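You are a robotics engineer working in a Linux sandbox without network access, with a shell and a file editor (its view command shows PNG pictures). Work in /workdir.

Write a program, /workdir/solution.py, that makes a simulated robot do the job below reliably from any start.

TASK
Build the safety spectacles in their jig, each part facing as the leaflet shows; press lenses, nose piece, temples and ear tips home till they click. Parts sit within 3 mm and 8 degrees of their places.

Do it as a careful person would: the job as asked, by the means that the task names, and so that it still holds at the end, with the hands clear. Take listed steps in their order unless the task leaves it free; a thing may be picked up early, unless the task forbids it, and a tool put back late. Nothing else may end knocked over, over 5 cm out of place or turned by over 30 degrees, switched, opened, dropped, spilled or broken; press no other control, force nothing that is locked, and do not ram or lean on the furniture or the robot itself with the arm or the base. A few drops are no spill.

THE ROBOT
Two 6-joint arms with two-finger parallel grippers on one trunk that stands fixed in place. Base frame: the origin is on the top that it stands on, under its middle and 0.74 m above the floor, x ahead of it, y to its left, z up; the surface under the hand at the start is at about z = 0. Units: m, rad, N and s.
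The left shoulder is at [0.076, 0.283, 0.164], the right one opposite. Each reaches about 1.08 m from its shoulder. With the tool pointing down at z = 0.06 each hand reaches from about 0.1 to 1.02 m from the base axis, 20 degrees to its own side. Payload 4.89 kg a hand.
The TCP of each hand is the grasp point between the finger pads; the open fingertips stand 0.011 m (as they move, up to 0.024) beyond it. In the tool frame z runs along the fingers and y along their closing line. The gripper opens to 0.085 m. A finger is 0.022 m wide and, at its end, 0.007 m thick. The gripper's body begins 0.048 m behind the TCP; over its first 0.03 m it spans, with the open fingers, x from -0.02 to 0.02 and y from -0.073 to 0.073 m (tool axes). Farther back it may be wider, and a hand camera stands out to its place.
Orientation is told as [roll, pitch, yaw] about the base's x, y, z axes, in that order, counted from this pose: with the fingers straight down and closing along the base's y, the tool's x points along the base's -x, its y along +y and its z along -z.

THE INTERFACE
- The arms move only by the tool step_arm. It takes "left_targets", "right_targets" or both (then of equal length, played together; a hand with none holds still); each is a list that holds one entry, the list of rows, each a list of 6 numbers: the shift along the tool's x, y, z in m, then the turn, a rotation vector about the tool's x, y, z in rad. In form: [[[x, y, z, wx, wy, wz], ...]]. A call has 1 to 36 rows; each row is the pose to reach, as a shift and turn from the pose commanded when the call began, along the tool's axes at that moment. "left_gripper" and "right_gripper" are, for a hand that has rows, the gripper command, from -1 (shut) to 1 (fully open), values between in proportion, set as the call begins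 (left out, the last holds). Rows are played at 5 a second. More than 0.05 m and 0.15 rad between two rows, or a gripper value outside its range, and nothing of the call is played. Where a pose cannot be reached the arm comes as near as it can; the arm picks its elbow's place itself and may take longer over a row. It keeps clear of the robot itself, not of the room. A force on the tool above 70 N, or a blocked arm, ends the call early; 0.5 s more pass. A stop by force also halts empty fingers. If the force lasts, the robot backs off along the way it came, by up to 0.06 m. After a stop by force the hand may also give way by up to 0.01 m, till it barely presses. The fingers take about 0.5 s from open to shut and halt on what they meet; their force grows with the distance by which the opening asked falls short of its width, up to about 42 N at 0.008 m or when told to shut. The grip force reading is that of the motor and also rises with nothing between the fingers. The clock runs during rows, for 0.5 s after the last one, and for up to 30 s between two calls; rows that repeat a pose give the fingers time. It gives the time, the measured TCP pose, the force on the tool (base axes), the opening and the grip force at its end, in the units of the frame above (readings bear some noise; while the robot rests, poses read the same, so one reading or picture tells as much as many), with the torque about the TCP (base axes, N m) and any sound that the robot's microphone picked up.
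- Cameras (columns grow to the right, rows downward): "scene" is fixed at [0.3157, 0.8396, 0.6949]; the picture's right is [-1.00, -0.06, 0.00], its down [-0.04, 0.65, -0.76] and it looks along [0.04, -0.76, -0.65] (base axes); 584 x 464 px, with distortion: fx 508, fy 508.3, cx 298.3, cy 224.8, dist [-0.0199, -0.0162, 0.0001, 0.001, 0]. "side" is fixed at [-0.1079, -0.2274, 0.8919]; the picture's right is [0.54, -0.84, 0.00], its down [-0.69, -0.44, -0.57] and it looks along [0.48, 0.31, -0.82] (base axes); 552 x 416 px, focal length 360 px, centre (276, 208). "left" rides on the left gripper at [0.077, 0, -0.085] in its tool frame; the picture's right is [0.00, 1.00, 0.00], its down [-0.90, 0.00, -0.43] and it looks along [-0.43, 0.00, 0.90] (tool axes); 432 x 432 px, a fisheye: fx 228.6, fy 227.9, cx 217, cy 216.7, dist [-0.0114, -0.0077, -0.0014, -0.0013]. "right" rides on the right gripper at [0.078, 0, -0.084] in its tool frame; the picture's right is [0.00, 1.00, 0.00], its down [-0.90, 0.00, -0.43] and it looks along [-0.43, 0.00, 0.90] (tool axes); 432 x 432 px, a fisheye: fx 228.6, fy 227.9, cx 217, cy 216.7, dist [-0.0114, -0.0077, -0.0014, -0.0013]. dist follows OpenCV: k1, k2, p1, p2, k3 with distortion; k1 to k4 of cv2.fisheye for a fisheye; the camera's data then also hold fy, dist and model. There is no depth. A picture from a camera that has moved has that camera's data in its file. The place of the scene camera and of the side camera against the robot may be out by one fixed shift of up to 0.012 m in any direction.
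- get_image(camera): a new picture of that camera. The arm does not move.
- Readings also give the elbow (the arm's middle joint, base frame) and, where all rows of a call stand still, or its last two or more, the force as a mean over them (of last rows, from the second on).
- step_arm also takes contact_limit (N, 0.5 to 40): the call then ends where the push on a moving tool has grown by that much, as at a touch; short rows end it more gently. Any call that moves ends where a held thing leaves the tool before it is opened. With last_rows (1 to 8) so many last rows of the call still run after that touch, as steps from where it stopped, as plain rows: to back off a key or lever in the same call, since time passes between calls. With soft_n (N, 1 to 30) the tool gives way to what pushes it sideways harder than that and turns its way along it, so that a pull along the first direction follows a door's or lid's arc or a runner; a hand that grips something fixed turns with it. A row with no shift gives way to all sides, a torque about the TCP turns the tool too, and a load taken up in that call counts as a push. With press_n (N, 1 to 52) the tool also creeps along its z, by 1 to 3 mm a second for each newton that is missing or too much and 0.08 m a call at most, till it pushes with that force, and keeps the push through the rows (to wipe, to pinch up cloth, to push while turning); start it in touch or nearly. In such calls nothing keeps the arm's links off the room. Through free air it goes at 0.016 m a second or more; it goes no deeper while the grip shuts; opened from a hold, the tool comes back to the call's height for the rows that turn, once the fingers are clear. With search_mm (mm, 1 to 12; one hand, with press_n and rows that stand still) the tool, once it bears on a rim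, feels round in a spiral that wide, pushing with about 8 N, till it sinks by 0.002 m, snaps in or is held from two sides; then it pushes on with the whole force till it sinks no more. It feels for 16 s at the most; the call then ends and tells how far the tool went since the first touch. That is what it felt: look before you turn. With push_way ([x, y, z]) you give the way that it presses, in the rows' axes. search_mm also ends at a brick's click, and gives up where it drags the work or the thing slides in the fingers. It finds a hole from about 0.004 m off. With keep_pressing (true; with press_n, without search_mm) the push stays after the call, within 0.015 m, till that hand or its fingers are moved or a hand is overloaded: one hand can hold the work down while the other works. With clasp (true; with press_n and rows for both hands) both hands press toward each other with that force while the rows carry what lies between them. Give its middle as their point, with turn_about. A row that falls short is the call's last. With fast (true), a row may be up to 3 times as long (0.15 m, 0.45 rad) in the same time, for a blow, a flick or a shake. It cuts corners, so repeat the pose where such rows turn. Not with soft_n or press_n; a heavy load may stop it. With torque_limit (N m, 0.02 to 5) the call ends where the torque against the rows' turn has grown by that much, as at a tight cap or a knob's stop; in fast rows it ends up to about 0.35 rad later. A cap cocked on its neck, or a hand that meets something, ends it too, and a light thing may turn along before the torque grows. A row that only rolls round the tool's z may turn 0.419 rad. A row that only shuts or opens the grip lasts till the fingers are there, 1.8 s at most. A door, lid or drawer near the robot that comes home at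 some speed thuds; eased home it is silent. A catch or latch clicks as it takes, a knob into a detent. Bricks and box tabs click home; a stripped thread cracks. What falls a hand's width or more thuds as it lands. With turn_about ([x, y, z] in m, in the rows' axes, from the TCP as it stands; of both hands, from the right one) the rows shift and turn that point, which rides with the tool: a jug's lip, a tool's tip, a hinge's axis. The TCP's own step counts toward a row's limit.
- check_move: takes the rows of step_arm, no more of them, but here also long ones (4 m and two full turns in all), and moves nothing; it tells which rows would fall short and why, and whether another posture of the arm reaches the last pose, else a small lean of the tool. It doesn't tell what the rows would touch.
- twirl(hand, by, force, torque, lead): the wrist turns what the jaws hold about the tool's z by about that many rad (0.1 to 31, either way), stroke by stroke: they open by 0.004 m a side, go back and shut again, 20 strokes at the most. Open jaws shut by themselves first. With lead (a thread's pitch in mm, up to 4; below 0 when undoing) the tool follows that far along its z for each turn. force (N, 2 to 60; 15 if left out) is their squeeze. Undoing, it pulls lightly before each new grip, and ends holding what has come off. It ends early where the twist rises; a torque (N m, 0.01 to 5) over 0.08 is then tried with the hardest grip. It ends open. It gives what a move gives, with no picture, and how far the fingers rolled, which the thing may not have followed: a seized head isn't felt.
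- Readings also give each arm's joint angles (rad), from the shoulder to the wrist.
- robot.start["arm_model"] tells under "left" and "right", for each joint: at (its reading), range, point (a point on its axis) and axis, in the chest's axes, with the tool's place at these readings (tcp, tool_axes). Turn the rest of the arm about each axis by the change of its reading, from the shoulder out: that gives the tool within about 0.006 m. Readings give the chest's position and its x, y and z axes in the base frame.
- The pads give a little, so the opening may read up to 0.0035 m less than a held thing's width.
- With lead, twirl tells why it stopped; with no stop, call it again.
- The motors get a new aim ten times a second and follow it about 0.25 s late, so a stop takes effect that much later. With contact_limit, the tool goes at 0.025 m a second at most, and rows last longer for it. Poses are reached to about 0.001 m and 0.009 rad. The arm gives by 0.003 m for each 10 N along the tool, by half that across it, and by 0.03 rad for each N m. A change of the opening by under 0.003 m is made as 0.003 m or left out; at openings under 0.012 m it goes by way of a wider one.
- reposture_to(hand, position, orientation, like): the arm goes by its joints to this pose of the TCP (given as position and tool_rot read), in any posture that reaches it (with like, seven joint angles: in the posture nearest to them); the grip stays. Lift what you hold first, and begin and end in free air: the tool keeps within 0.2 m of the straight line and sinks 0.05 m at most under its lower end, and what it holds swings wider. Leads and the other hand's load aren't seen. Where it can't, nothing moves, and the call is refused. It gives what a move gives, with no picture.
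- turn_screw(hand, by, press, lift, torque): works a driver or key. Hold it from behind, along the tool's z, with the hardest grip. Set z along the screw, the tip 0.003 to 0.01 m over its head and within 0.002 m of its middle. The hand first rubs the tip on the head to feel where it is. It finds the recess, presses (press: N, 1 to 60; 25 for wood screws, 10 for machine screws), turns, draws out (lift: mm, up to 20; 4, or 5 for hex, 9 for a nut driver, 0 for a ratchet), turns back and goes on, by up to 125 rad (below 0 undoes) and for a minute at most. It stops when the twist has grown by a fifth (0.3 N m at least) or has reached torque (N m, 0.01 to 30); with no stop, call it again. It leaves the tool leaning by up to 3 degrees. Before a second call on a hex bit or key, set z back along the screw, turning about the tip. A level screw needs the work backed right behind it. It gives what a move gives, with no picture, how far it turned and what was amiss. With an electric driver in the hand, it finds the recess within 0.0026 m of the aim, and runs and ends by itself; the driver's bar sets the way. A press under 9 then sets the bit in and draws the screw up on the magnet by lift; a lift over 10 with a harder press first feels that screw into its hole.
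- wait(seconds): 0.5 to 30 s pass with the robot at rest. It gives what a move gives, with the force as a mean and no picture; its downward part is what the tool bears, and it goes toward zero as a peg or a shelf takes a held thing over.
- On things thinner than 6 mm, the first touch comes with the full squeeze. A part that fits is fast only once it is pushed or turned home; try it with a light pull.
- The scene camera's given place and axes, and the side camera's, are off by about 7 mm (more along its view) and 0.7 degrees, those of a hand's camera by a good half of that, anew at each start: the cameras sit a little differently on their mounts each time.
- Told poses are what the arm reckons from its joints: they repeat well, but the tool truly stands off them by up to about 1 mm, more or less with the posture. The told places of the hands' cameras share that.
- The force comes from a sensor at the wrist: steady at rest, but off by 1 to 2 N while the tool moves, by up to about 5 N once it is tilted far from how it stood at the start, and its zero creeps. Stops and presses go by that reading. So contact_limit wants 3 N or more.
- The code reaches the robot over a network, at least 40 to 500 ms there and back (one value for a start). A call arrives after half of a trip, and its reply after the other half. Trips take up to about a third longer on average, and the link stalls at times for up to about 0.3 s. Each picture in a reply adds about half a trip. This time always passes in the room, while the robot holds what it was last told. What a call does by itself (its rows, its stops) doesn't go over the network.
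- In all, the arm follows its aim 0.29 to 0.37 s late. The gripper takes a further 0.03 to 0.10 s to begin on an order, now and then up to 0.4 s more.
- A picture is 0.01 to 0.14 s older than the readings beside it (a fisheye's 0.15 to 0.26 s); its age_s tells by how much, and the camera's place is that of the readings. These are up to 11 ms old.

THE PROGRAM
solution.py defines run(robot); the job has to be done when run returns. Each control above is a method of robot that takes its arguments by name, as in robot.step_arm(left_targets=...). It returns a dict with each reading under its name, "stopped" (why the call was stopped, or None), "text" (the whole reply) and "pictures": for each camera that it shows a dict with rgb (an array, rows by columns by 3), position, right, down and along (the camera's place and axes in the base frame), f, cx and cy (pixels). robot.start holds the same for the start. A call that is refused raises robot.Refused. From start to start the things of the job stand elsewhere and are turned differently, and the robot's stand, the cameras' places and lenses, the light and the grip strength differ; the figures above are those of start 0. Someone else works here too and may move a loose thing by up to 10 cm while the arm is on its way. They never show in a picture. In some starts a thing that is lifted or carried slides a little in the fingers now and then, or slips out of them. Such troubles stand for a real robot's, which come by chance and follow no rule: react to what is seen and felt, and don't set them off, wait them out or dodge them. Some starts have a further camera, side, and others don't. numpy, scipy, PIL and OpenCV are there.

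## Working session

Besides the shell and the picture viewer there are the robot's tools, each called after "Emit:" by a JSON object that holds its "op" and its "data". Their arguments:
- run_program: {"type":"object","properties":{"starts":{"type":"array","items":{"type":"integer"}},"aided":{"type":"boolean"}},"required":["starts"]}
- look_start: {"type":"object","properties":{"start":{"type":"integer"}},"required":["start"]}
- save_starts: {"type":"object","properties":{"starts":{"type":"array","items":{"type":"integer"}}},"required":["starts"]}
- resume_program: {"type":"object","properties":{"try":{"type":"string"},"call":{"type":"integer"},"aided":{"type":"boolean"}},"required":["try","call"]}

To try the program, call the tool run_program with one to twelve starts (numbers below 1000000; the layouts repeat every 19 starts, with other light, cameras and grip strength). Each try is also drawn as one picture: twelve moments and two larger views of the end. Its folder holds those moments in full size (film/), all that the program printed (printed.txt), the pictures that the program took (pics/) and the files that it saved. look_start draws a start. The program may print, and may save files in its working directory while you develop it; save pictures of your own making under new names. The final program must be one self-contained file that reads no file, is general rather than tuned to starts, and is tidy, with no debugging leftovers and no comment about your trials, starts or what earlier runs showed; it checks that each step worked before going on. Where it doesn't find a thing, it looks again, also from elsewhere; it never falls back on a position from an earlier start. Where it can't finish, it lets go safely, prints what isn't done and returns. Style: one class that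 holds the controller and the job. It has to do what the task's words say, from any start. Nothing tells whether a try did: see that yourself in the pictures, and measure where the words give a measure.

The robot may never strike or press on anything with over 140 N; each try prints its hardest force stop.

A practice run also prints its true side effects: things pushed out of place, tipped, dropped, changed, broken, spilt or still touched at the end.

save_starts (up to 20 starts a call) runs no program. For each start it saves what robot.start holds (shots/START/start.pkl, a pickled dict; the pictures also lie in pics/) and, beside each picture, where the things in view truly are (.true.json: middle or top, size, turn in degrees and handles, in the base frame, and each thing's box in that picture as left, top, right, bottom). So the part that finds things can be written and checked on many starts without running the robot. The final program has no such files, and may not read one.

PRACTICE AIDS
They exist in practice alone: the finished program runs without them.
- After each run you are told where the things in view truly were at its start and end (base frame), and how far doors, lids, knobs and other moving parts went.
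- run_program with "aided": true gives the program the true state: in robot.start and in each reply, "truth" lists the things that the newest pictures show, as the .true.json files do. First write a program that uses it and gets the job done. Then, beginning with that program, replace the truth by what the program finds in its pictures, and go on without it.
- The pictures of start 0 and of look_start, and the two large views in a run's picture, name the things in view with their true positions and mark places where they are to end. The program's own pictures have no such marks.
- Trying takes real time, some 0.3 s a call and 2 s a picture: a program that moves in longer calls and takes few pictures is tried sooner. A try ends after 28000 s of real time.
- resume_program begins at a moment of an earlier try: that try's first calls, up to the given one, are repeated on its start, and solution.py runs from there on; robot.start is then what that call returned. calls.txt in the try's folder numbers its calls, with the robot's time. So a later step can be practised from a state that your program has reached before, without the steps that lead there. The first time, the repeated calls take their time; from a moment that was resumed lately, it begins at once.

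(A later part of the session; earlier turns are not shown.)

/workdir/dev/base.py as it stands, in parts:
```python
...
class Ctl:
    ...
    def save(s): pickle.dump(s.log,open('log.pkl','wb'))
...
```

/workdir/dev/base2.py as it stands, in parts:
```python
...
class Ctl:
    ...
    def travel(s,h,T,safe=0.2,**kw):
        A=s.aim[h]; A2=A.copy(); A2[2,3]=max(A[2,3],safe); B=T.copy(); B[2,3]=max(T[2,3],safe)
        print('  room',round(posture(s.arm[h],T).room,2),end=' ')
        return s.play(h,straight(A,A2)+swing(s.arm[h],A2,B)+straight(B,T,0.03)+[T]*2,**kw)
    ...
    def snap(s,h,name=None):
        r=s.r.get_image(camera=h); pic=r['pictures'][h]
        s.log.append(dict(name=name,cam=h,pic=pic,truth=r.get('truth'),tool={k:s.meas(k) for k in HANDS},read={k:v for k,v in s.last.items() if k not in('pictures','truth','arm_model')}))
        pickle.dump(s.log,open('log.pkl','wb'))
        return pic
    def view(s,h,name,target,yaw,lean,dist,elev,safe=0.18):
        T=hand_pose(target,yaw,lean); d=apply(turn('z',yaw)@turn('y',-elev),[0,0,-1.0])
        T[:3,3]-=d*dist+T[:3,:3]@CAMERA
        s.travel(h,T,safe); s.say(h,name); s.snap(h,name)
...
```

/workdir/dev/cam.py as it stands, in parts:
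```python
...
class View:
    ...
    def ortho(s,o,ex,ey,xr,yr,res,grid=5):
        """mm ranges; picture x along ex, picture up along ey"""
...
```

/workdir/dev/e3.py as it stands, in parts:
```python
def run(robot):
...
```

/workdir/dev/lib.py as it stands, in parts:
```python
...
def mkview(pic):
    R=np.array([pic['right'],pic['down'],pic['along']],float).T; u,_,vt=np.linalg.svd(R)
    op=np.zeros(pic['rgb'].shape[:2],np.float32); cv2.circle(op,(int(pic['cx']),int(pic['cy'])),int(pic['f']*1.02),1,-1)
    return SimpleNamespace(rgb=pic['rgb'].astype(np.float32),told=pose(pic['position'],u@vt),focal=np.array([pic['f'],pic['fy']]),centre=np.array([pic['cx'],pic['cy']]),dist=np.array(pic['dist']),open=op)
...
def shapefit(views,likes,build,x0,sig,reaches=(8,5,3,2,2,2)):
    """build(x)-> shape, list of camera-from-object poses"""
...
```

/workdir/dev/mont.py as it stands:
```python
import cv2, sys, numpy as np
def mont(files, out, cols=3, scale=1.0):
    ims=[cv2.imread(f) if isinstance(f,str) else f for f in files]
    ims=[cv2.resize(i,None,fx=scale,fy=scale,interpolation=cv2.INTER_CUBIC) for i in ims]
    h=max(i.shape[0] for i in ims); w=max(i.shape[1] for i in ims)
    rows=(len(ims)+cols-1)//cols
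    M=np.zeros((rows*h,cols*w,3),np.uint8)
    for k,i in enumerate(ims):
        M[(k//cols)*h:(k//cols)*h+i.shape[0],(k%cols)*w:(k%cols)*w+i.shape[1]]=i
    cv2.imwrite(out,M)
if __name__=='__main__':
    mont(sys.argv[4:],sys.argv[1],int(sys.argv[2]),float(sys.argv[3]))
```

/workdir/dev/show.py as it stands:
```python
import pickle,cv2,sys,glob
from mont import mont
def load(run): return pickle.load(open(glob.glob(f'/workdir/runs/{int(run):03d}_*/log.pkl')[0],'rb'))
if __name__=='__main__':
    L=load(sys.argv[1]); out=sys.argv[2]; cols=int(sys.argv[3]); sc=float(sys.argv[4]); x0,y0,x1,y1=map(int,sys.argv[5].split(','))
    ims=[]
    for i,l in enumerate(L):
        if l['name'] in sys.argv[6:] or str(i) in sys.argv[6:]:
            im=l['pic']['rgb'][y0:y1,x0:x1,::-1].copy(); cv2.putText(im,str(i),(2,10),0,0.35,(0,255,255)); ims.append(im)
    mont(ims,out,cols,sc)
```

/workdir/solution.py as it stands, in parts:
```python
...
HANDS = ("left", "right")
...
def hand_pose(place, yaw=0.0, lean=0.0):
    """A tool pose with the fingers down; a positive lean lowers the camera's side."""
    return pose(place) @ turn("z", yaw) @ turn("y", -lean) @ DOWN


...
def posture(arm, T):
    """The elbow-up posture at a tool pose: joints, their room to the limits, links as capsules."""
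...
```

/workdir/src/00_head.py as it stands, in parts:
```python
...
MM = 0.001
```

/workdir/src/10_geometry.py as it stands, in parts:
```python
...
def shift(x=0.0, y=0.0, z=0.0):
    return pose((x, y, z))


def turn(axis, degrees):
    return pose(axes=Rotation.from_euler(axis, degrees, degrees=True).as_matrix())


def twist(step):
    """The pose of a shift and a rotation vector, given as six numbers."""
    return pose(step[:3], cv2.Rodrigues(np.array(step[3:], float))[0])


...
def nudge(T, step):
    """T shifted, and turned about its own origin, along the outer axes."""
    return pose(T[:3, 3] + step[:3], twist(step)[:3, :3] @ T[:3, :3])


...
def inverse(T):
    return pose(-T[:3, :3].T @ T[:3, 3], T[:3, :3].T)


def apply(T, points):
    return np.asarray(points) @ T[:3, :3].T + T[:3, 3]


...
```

```bash
cd /workdir; grep -E "gripped|resync" runs/004_start0/printed.txt; cat > dev/m3.py <<'E'
from lib import *
L=load(4)
ims=[]
for l in L:
    if l['name'] in('lens','nose','tip','shield','temple'):
        v=View(l['pic']); drop=dict(temple=0.105,tip=0.017,shield=0.02).get(l['name'],0.023)
        o=apply(l['tool']['right'],[0,0,drop]); d=o-v.p; d/=norm(d); ex=np.cross(d,[0,0,1]); ex/=norm(ex); ey=np.cross(ex,d)
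        im=v.ortho(o,ex,ey,(-32,32),(-26,26),0.11,grid=0); ims.append((255*(im/255.)**0.65).astype(np.uint8))
mont(ims[:9],'../v/a.png',3); mont(ims[9:],'../v/b.png',3)
print([(i,l['name']) for i,l in enumerate(L)])
E
cd dev; python3 m3.py
```

```text
gripped p [319.4 316.9  48. ] e [ 0.4 -0.1 -0.1  0.   0.  -1.2] F [-0.2, -0.2, 0.9] w 0.0339 41.4 
gripped p [214.   95.9  30.9] e [ 0.  -0.1  0.6  0.  -3.   0. ] F [0.1, -0.6, 0.1] w 0.0147 42.1 
gripped p [ 340.8 -172.9   50.6] e [ 0.2  0.1  0.3  1.9 -0.7 -0.5] F [0.0, 0.0, 0.1] w 0.0091 41.9 
gripped p [ 173.3 -105.1   36. ] e [ 0.3 -0.1 -0.3 -2.  -2.  -0. ] F [-0.3, -0.2, 0.5] w 0.0091 41.9 
gripped p [315.2 -35.4 124.6] e [ 0.2 -0.4  0.3 -1.1 -2.8  0.5] F [-0.7, 0.6, -0.4] w 0.0035 37.8 
[(0, 'lens_pre'), (1, 'lens_own'), (2, 'lens'), (3, 'lens'), (4, 'lens'), (5, 'lens_far'), (6, 'lens_far'), (7, 'nose_pre'), (8, 'nose_own'), (9, 'nose'), (10, 'nose'), (11, 'nose'), (12, 'nose_far'), (13, 'nose_far'), (14, 'tip_pre'), (15, 'tip_own'), (16, 'tip'), (17, 'tip'), (18, 'tip'), (19, 'tip_far'), (20, 'tip_far'), (21, 'shield_pre'), (22, 'shield_own'), (23, 'shield'), (24, 'shield'), (25, 'shield'), (26, 'shield_far'), (27, 'shield_far'), (28, 'temple_pre'), (29, 'temple_own'), (30, 'temple'), (31, 'temple'), (32, 'temple'), (33, 'temple_far'), (34, 'temple_far')]
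```

View /workdir/v/a.png

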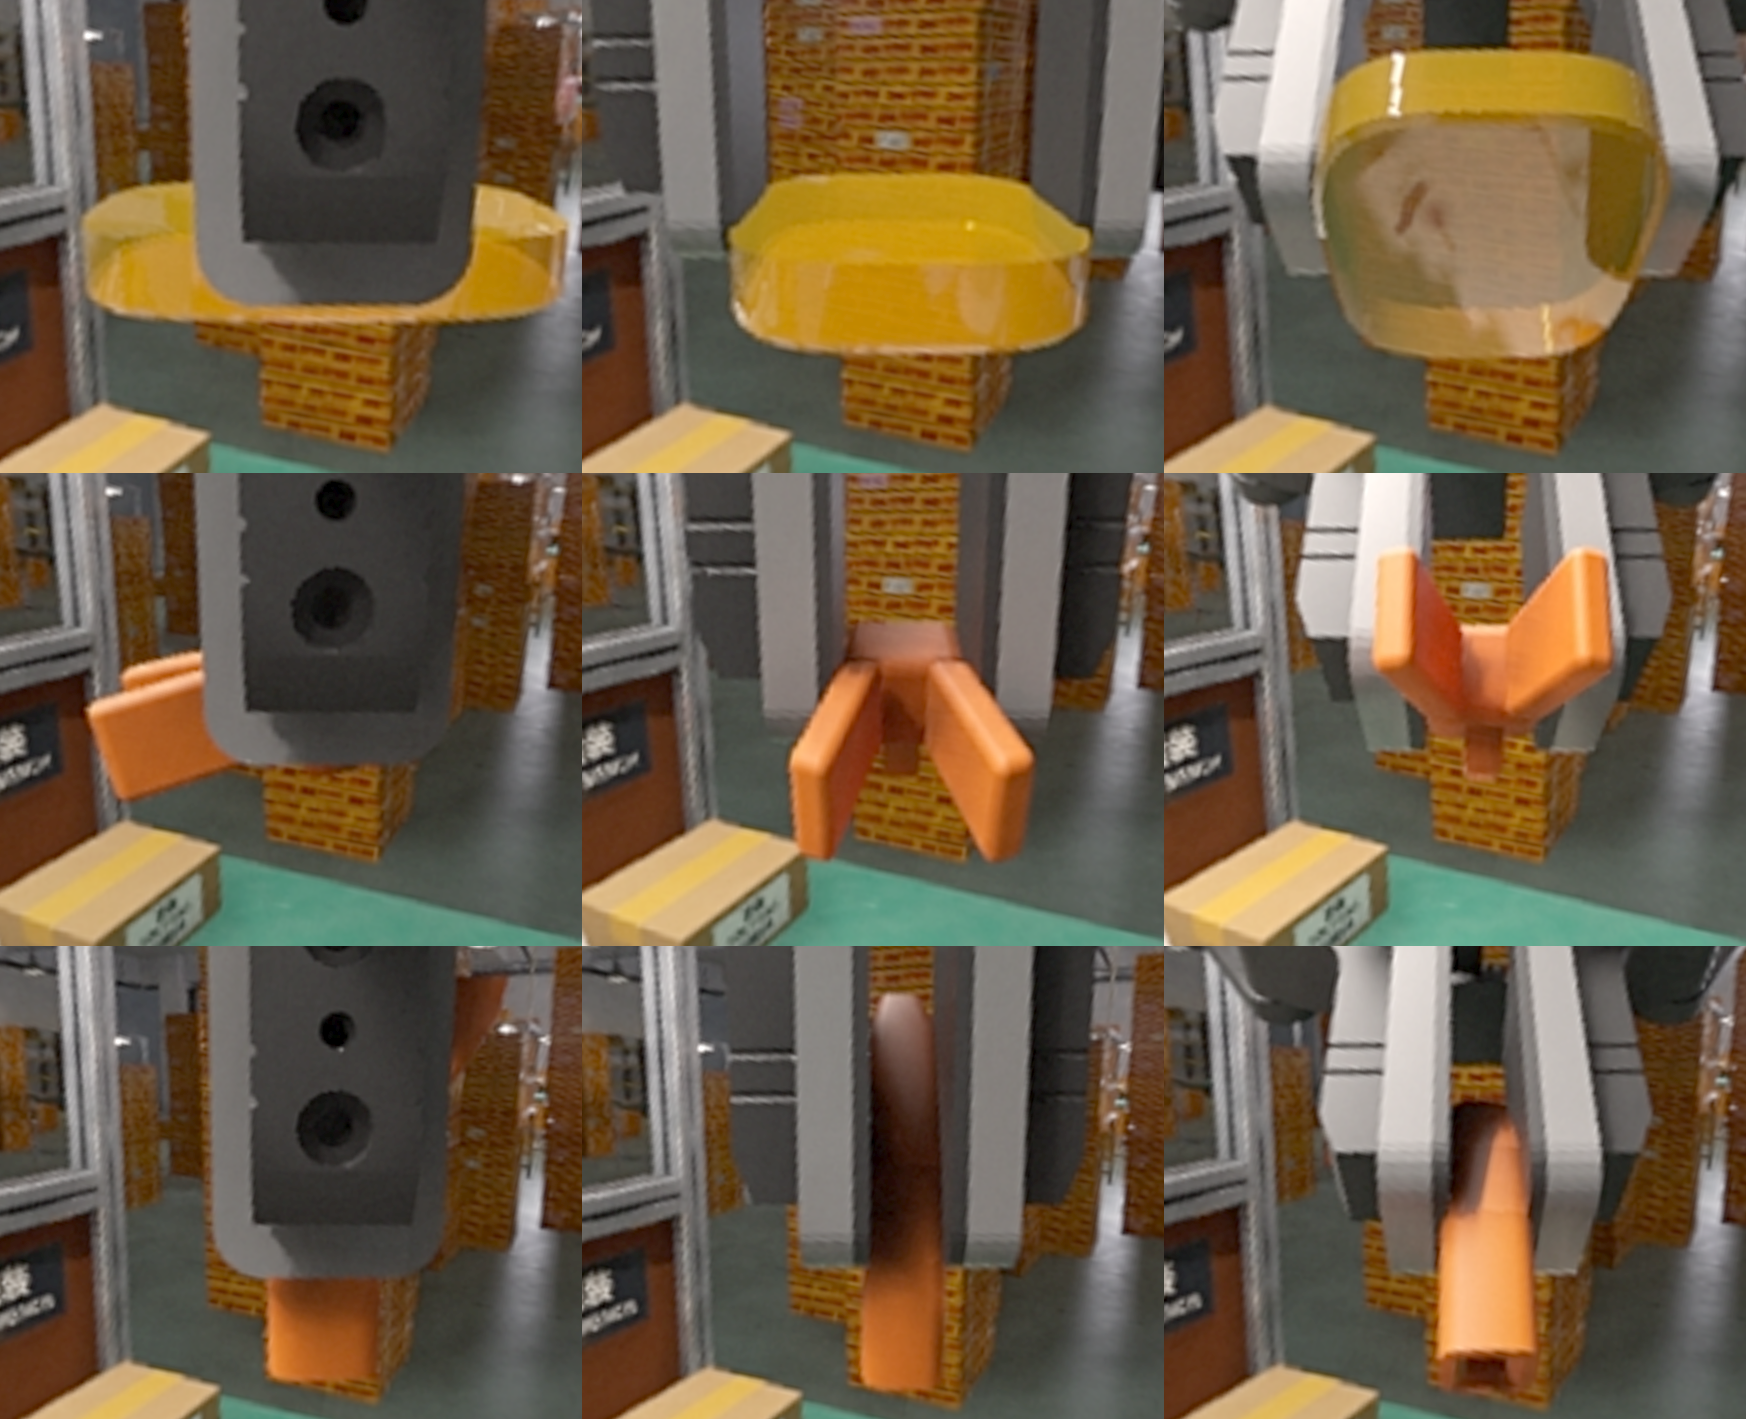

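View /workdir/v/b.png

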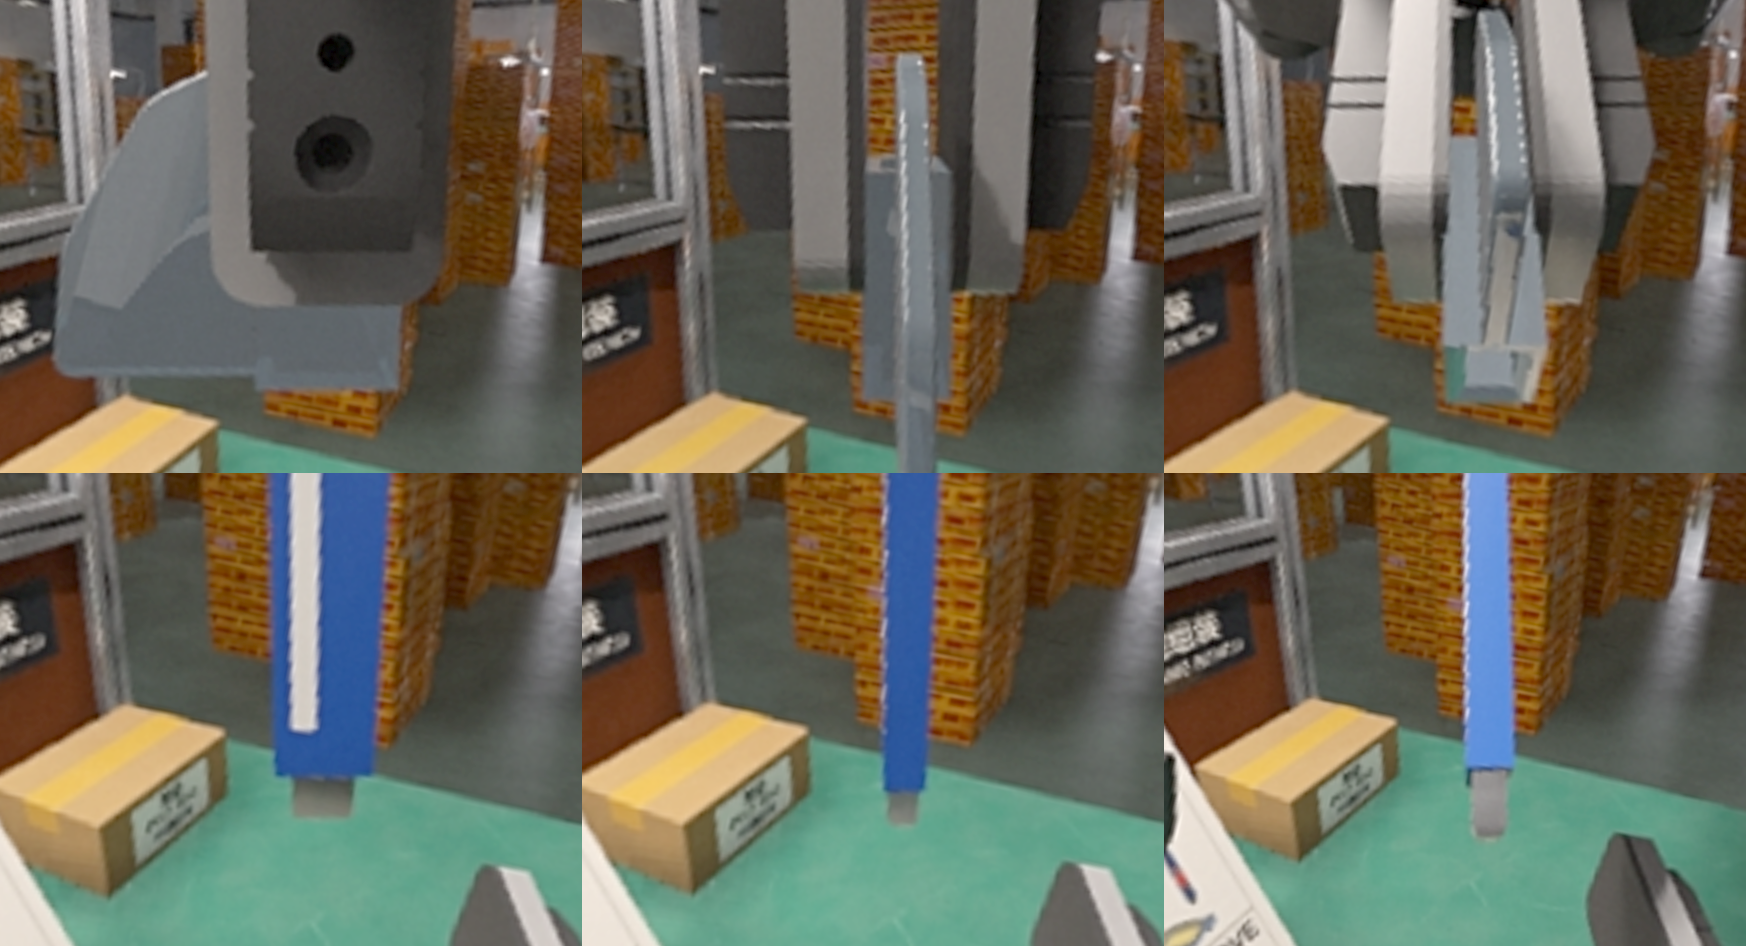

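```bash
cd /workdir; cat > dev/m4.py <<'E'
from lib import *
L=load(4)
mont([(255*(L[i]['pic']['rgb'][150:350,140:290,::-1]/255.)**0.7).astype(np.uint8) for i in (1,8,15,22,29)],'../v/a.png',5,2.4)
ims=[]
for i,ax in ((19,1),(20,0)):
    l=L[i]; v=View(l['pic']); T=l['tool']['right']
    im=v.ortho(T[:3,3],T[:3,ax],-T[:3,2],(-80,130),(-45,170),0.3,grid=10); ims.append((255*(im/255.)**0.6).astype(np.uint8))
mont(ims,'../v/b.png',2)
E
cd dev; python3 m4.py
```

```text
(no output)
```

View /workdir/v/a.png

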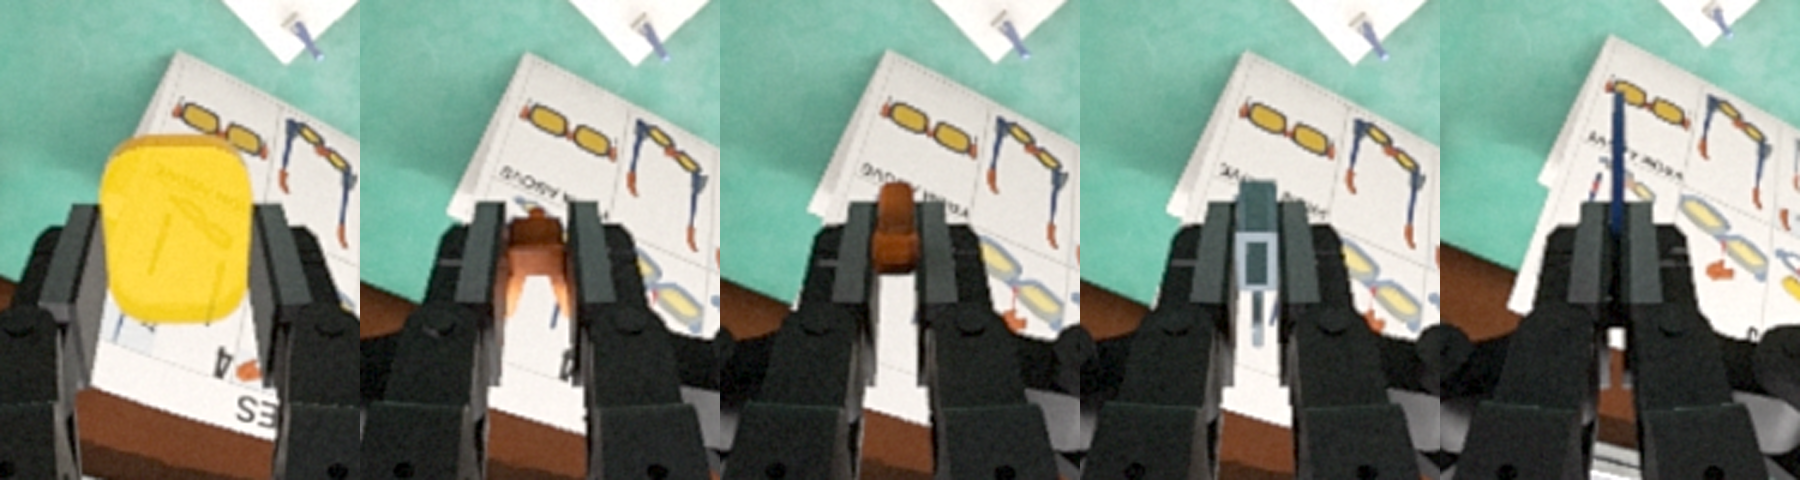

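View /workdir/v/b.png

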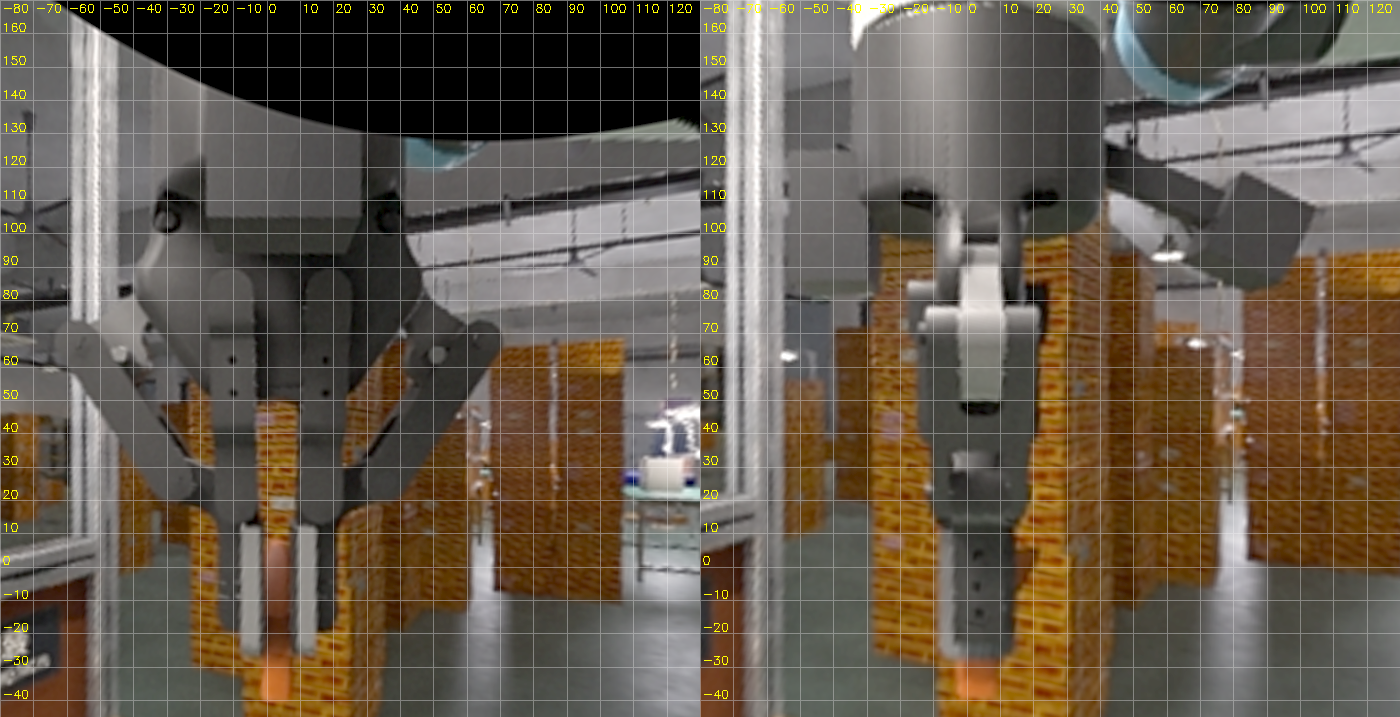

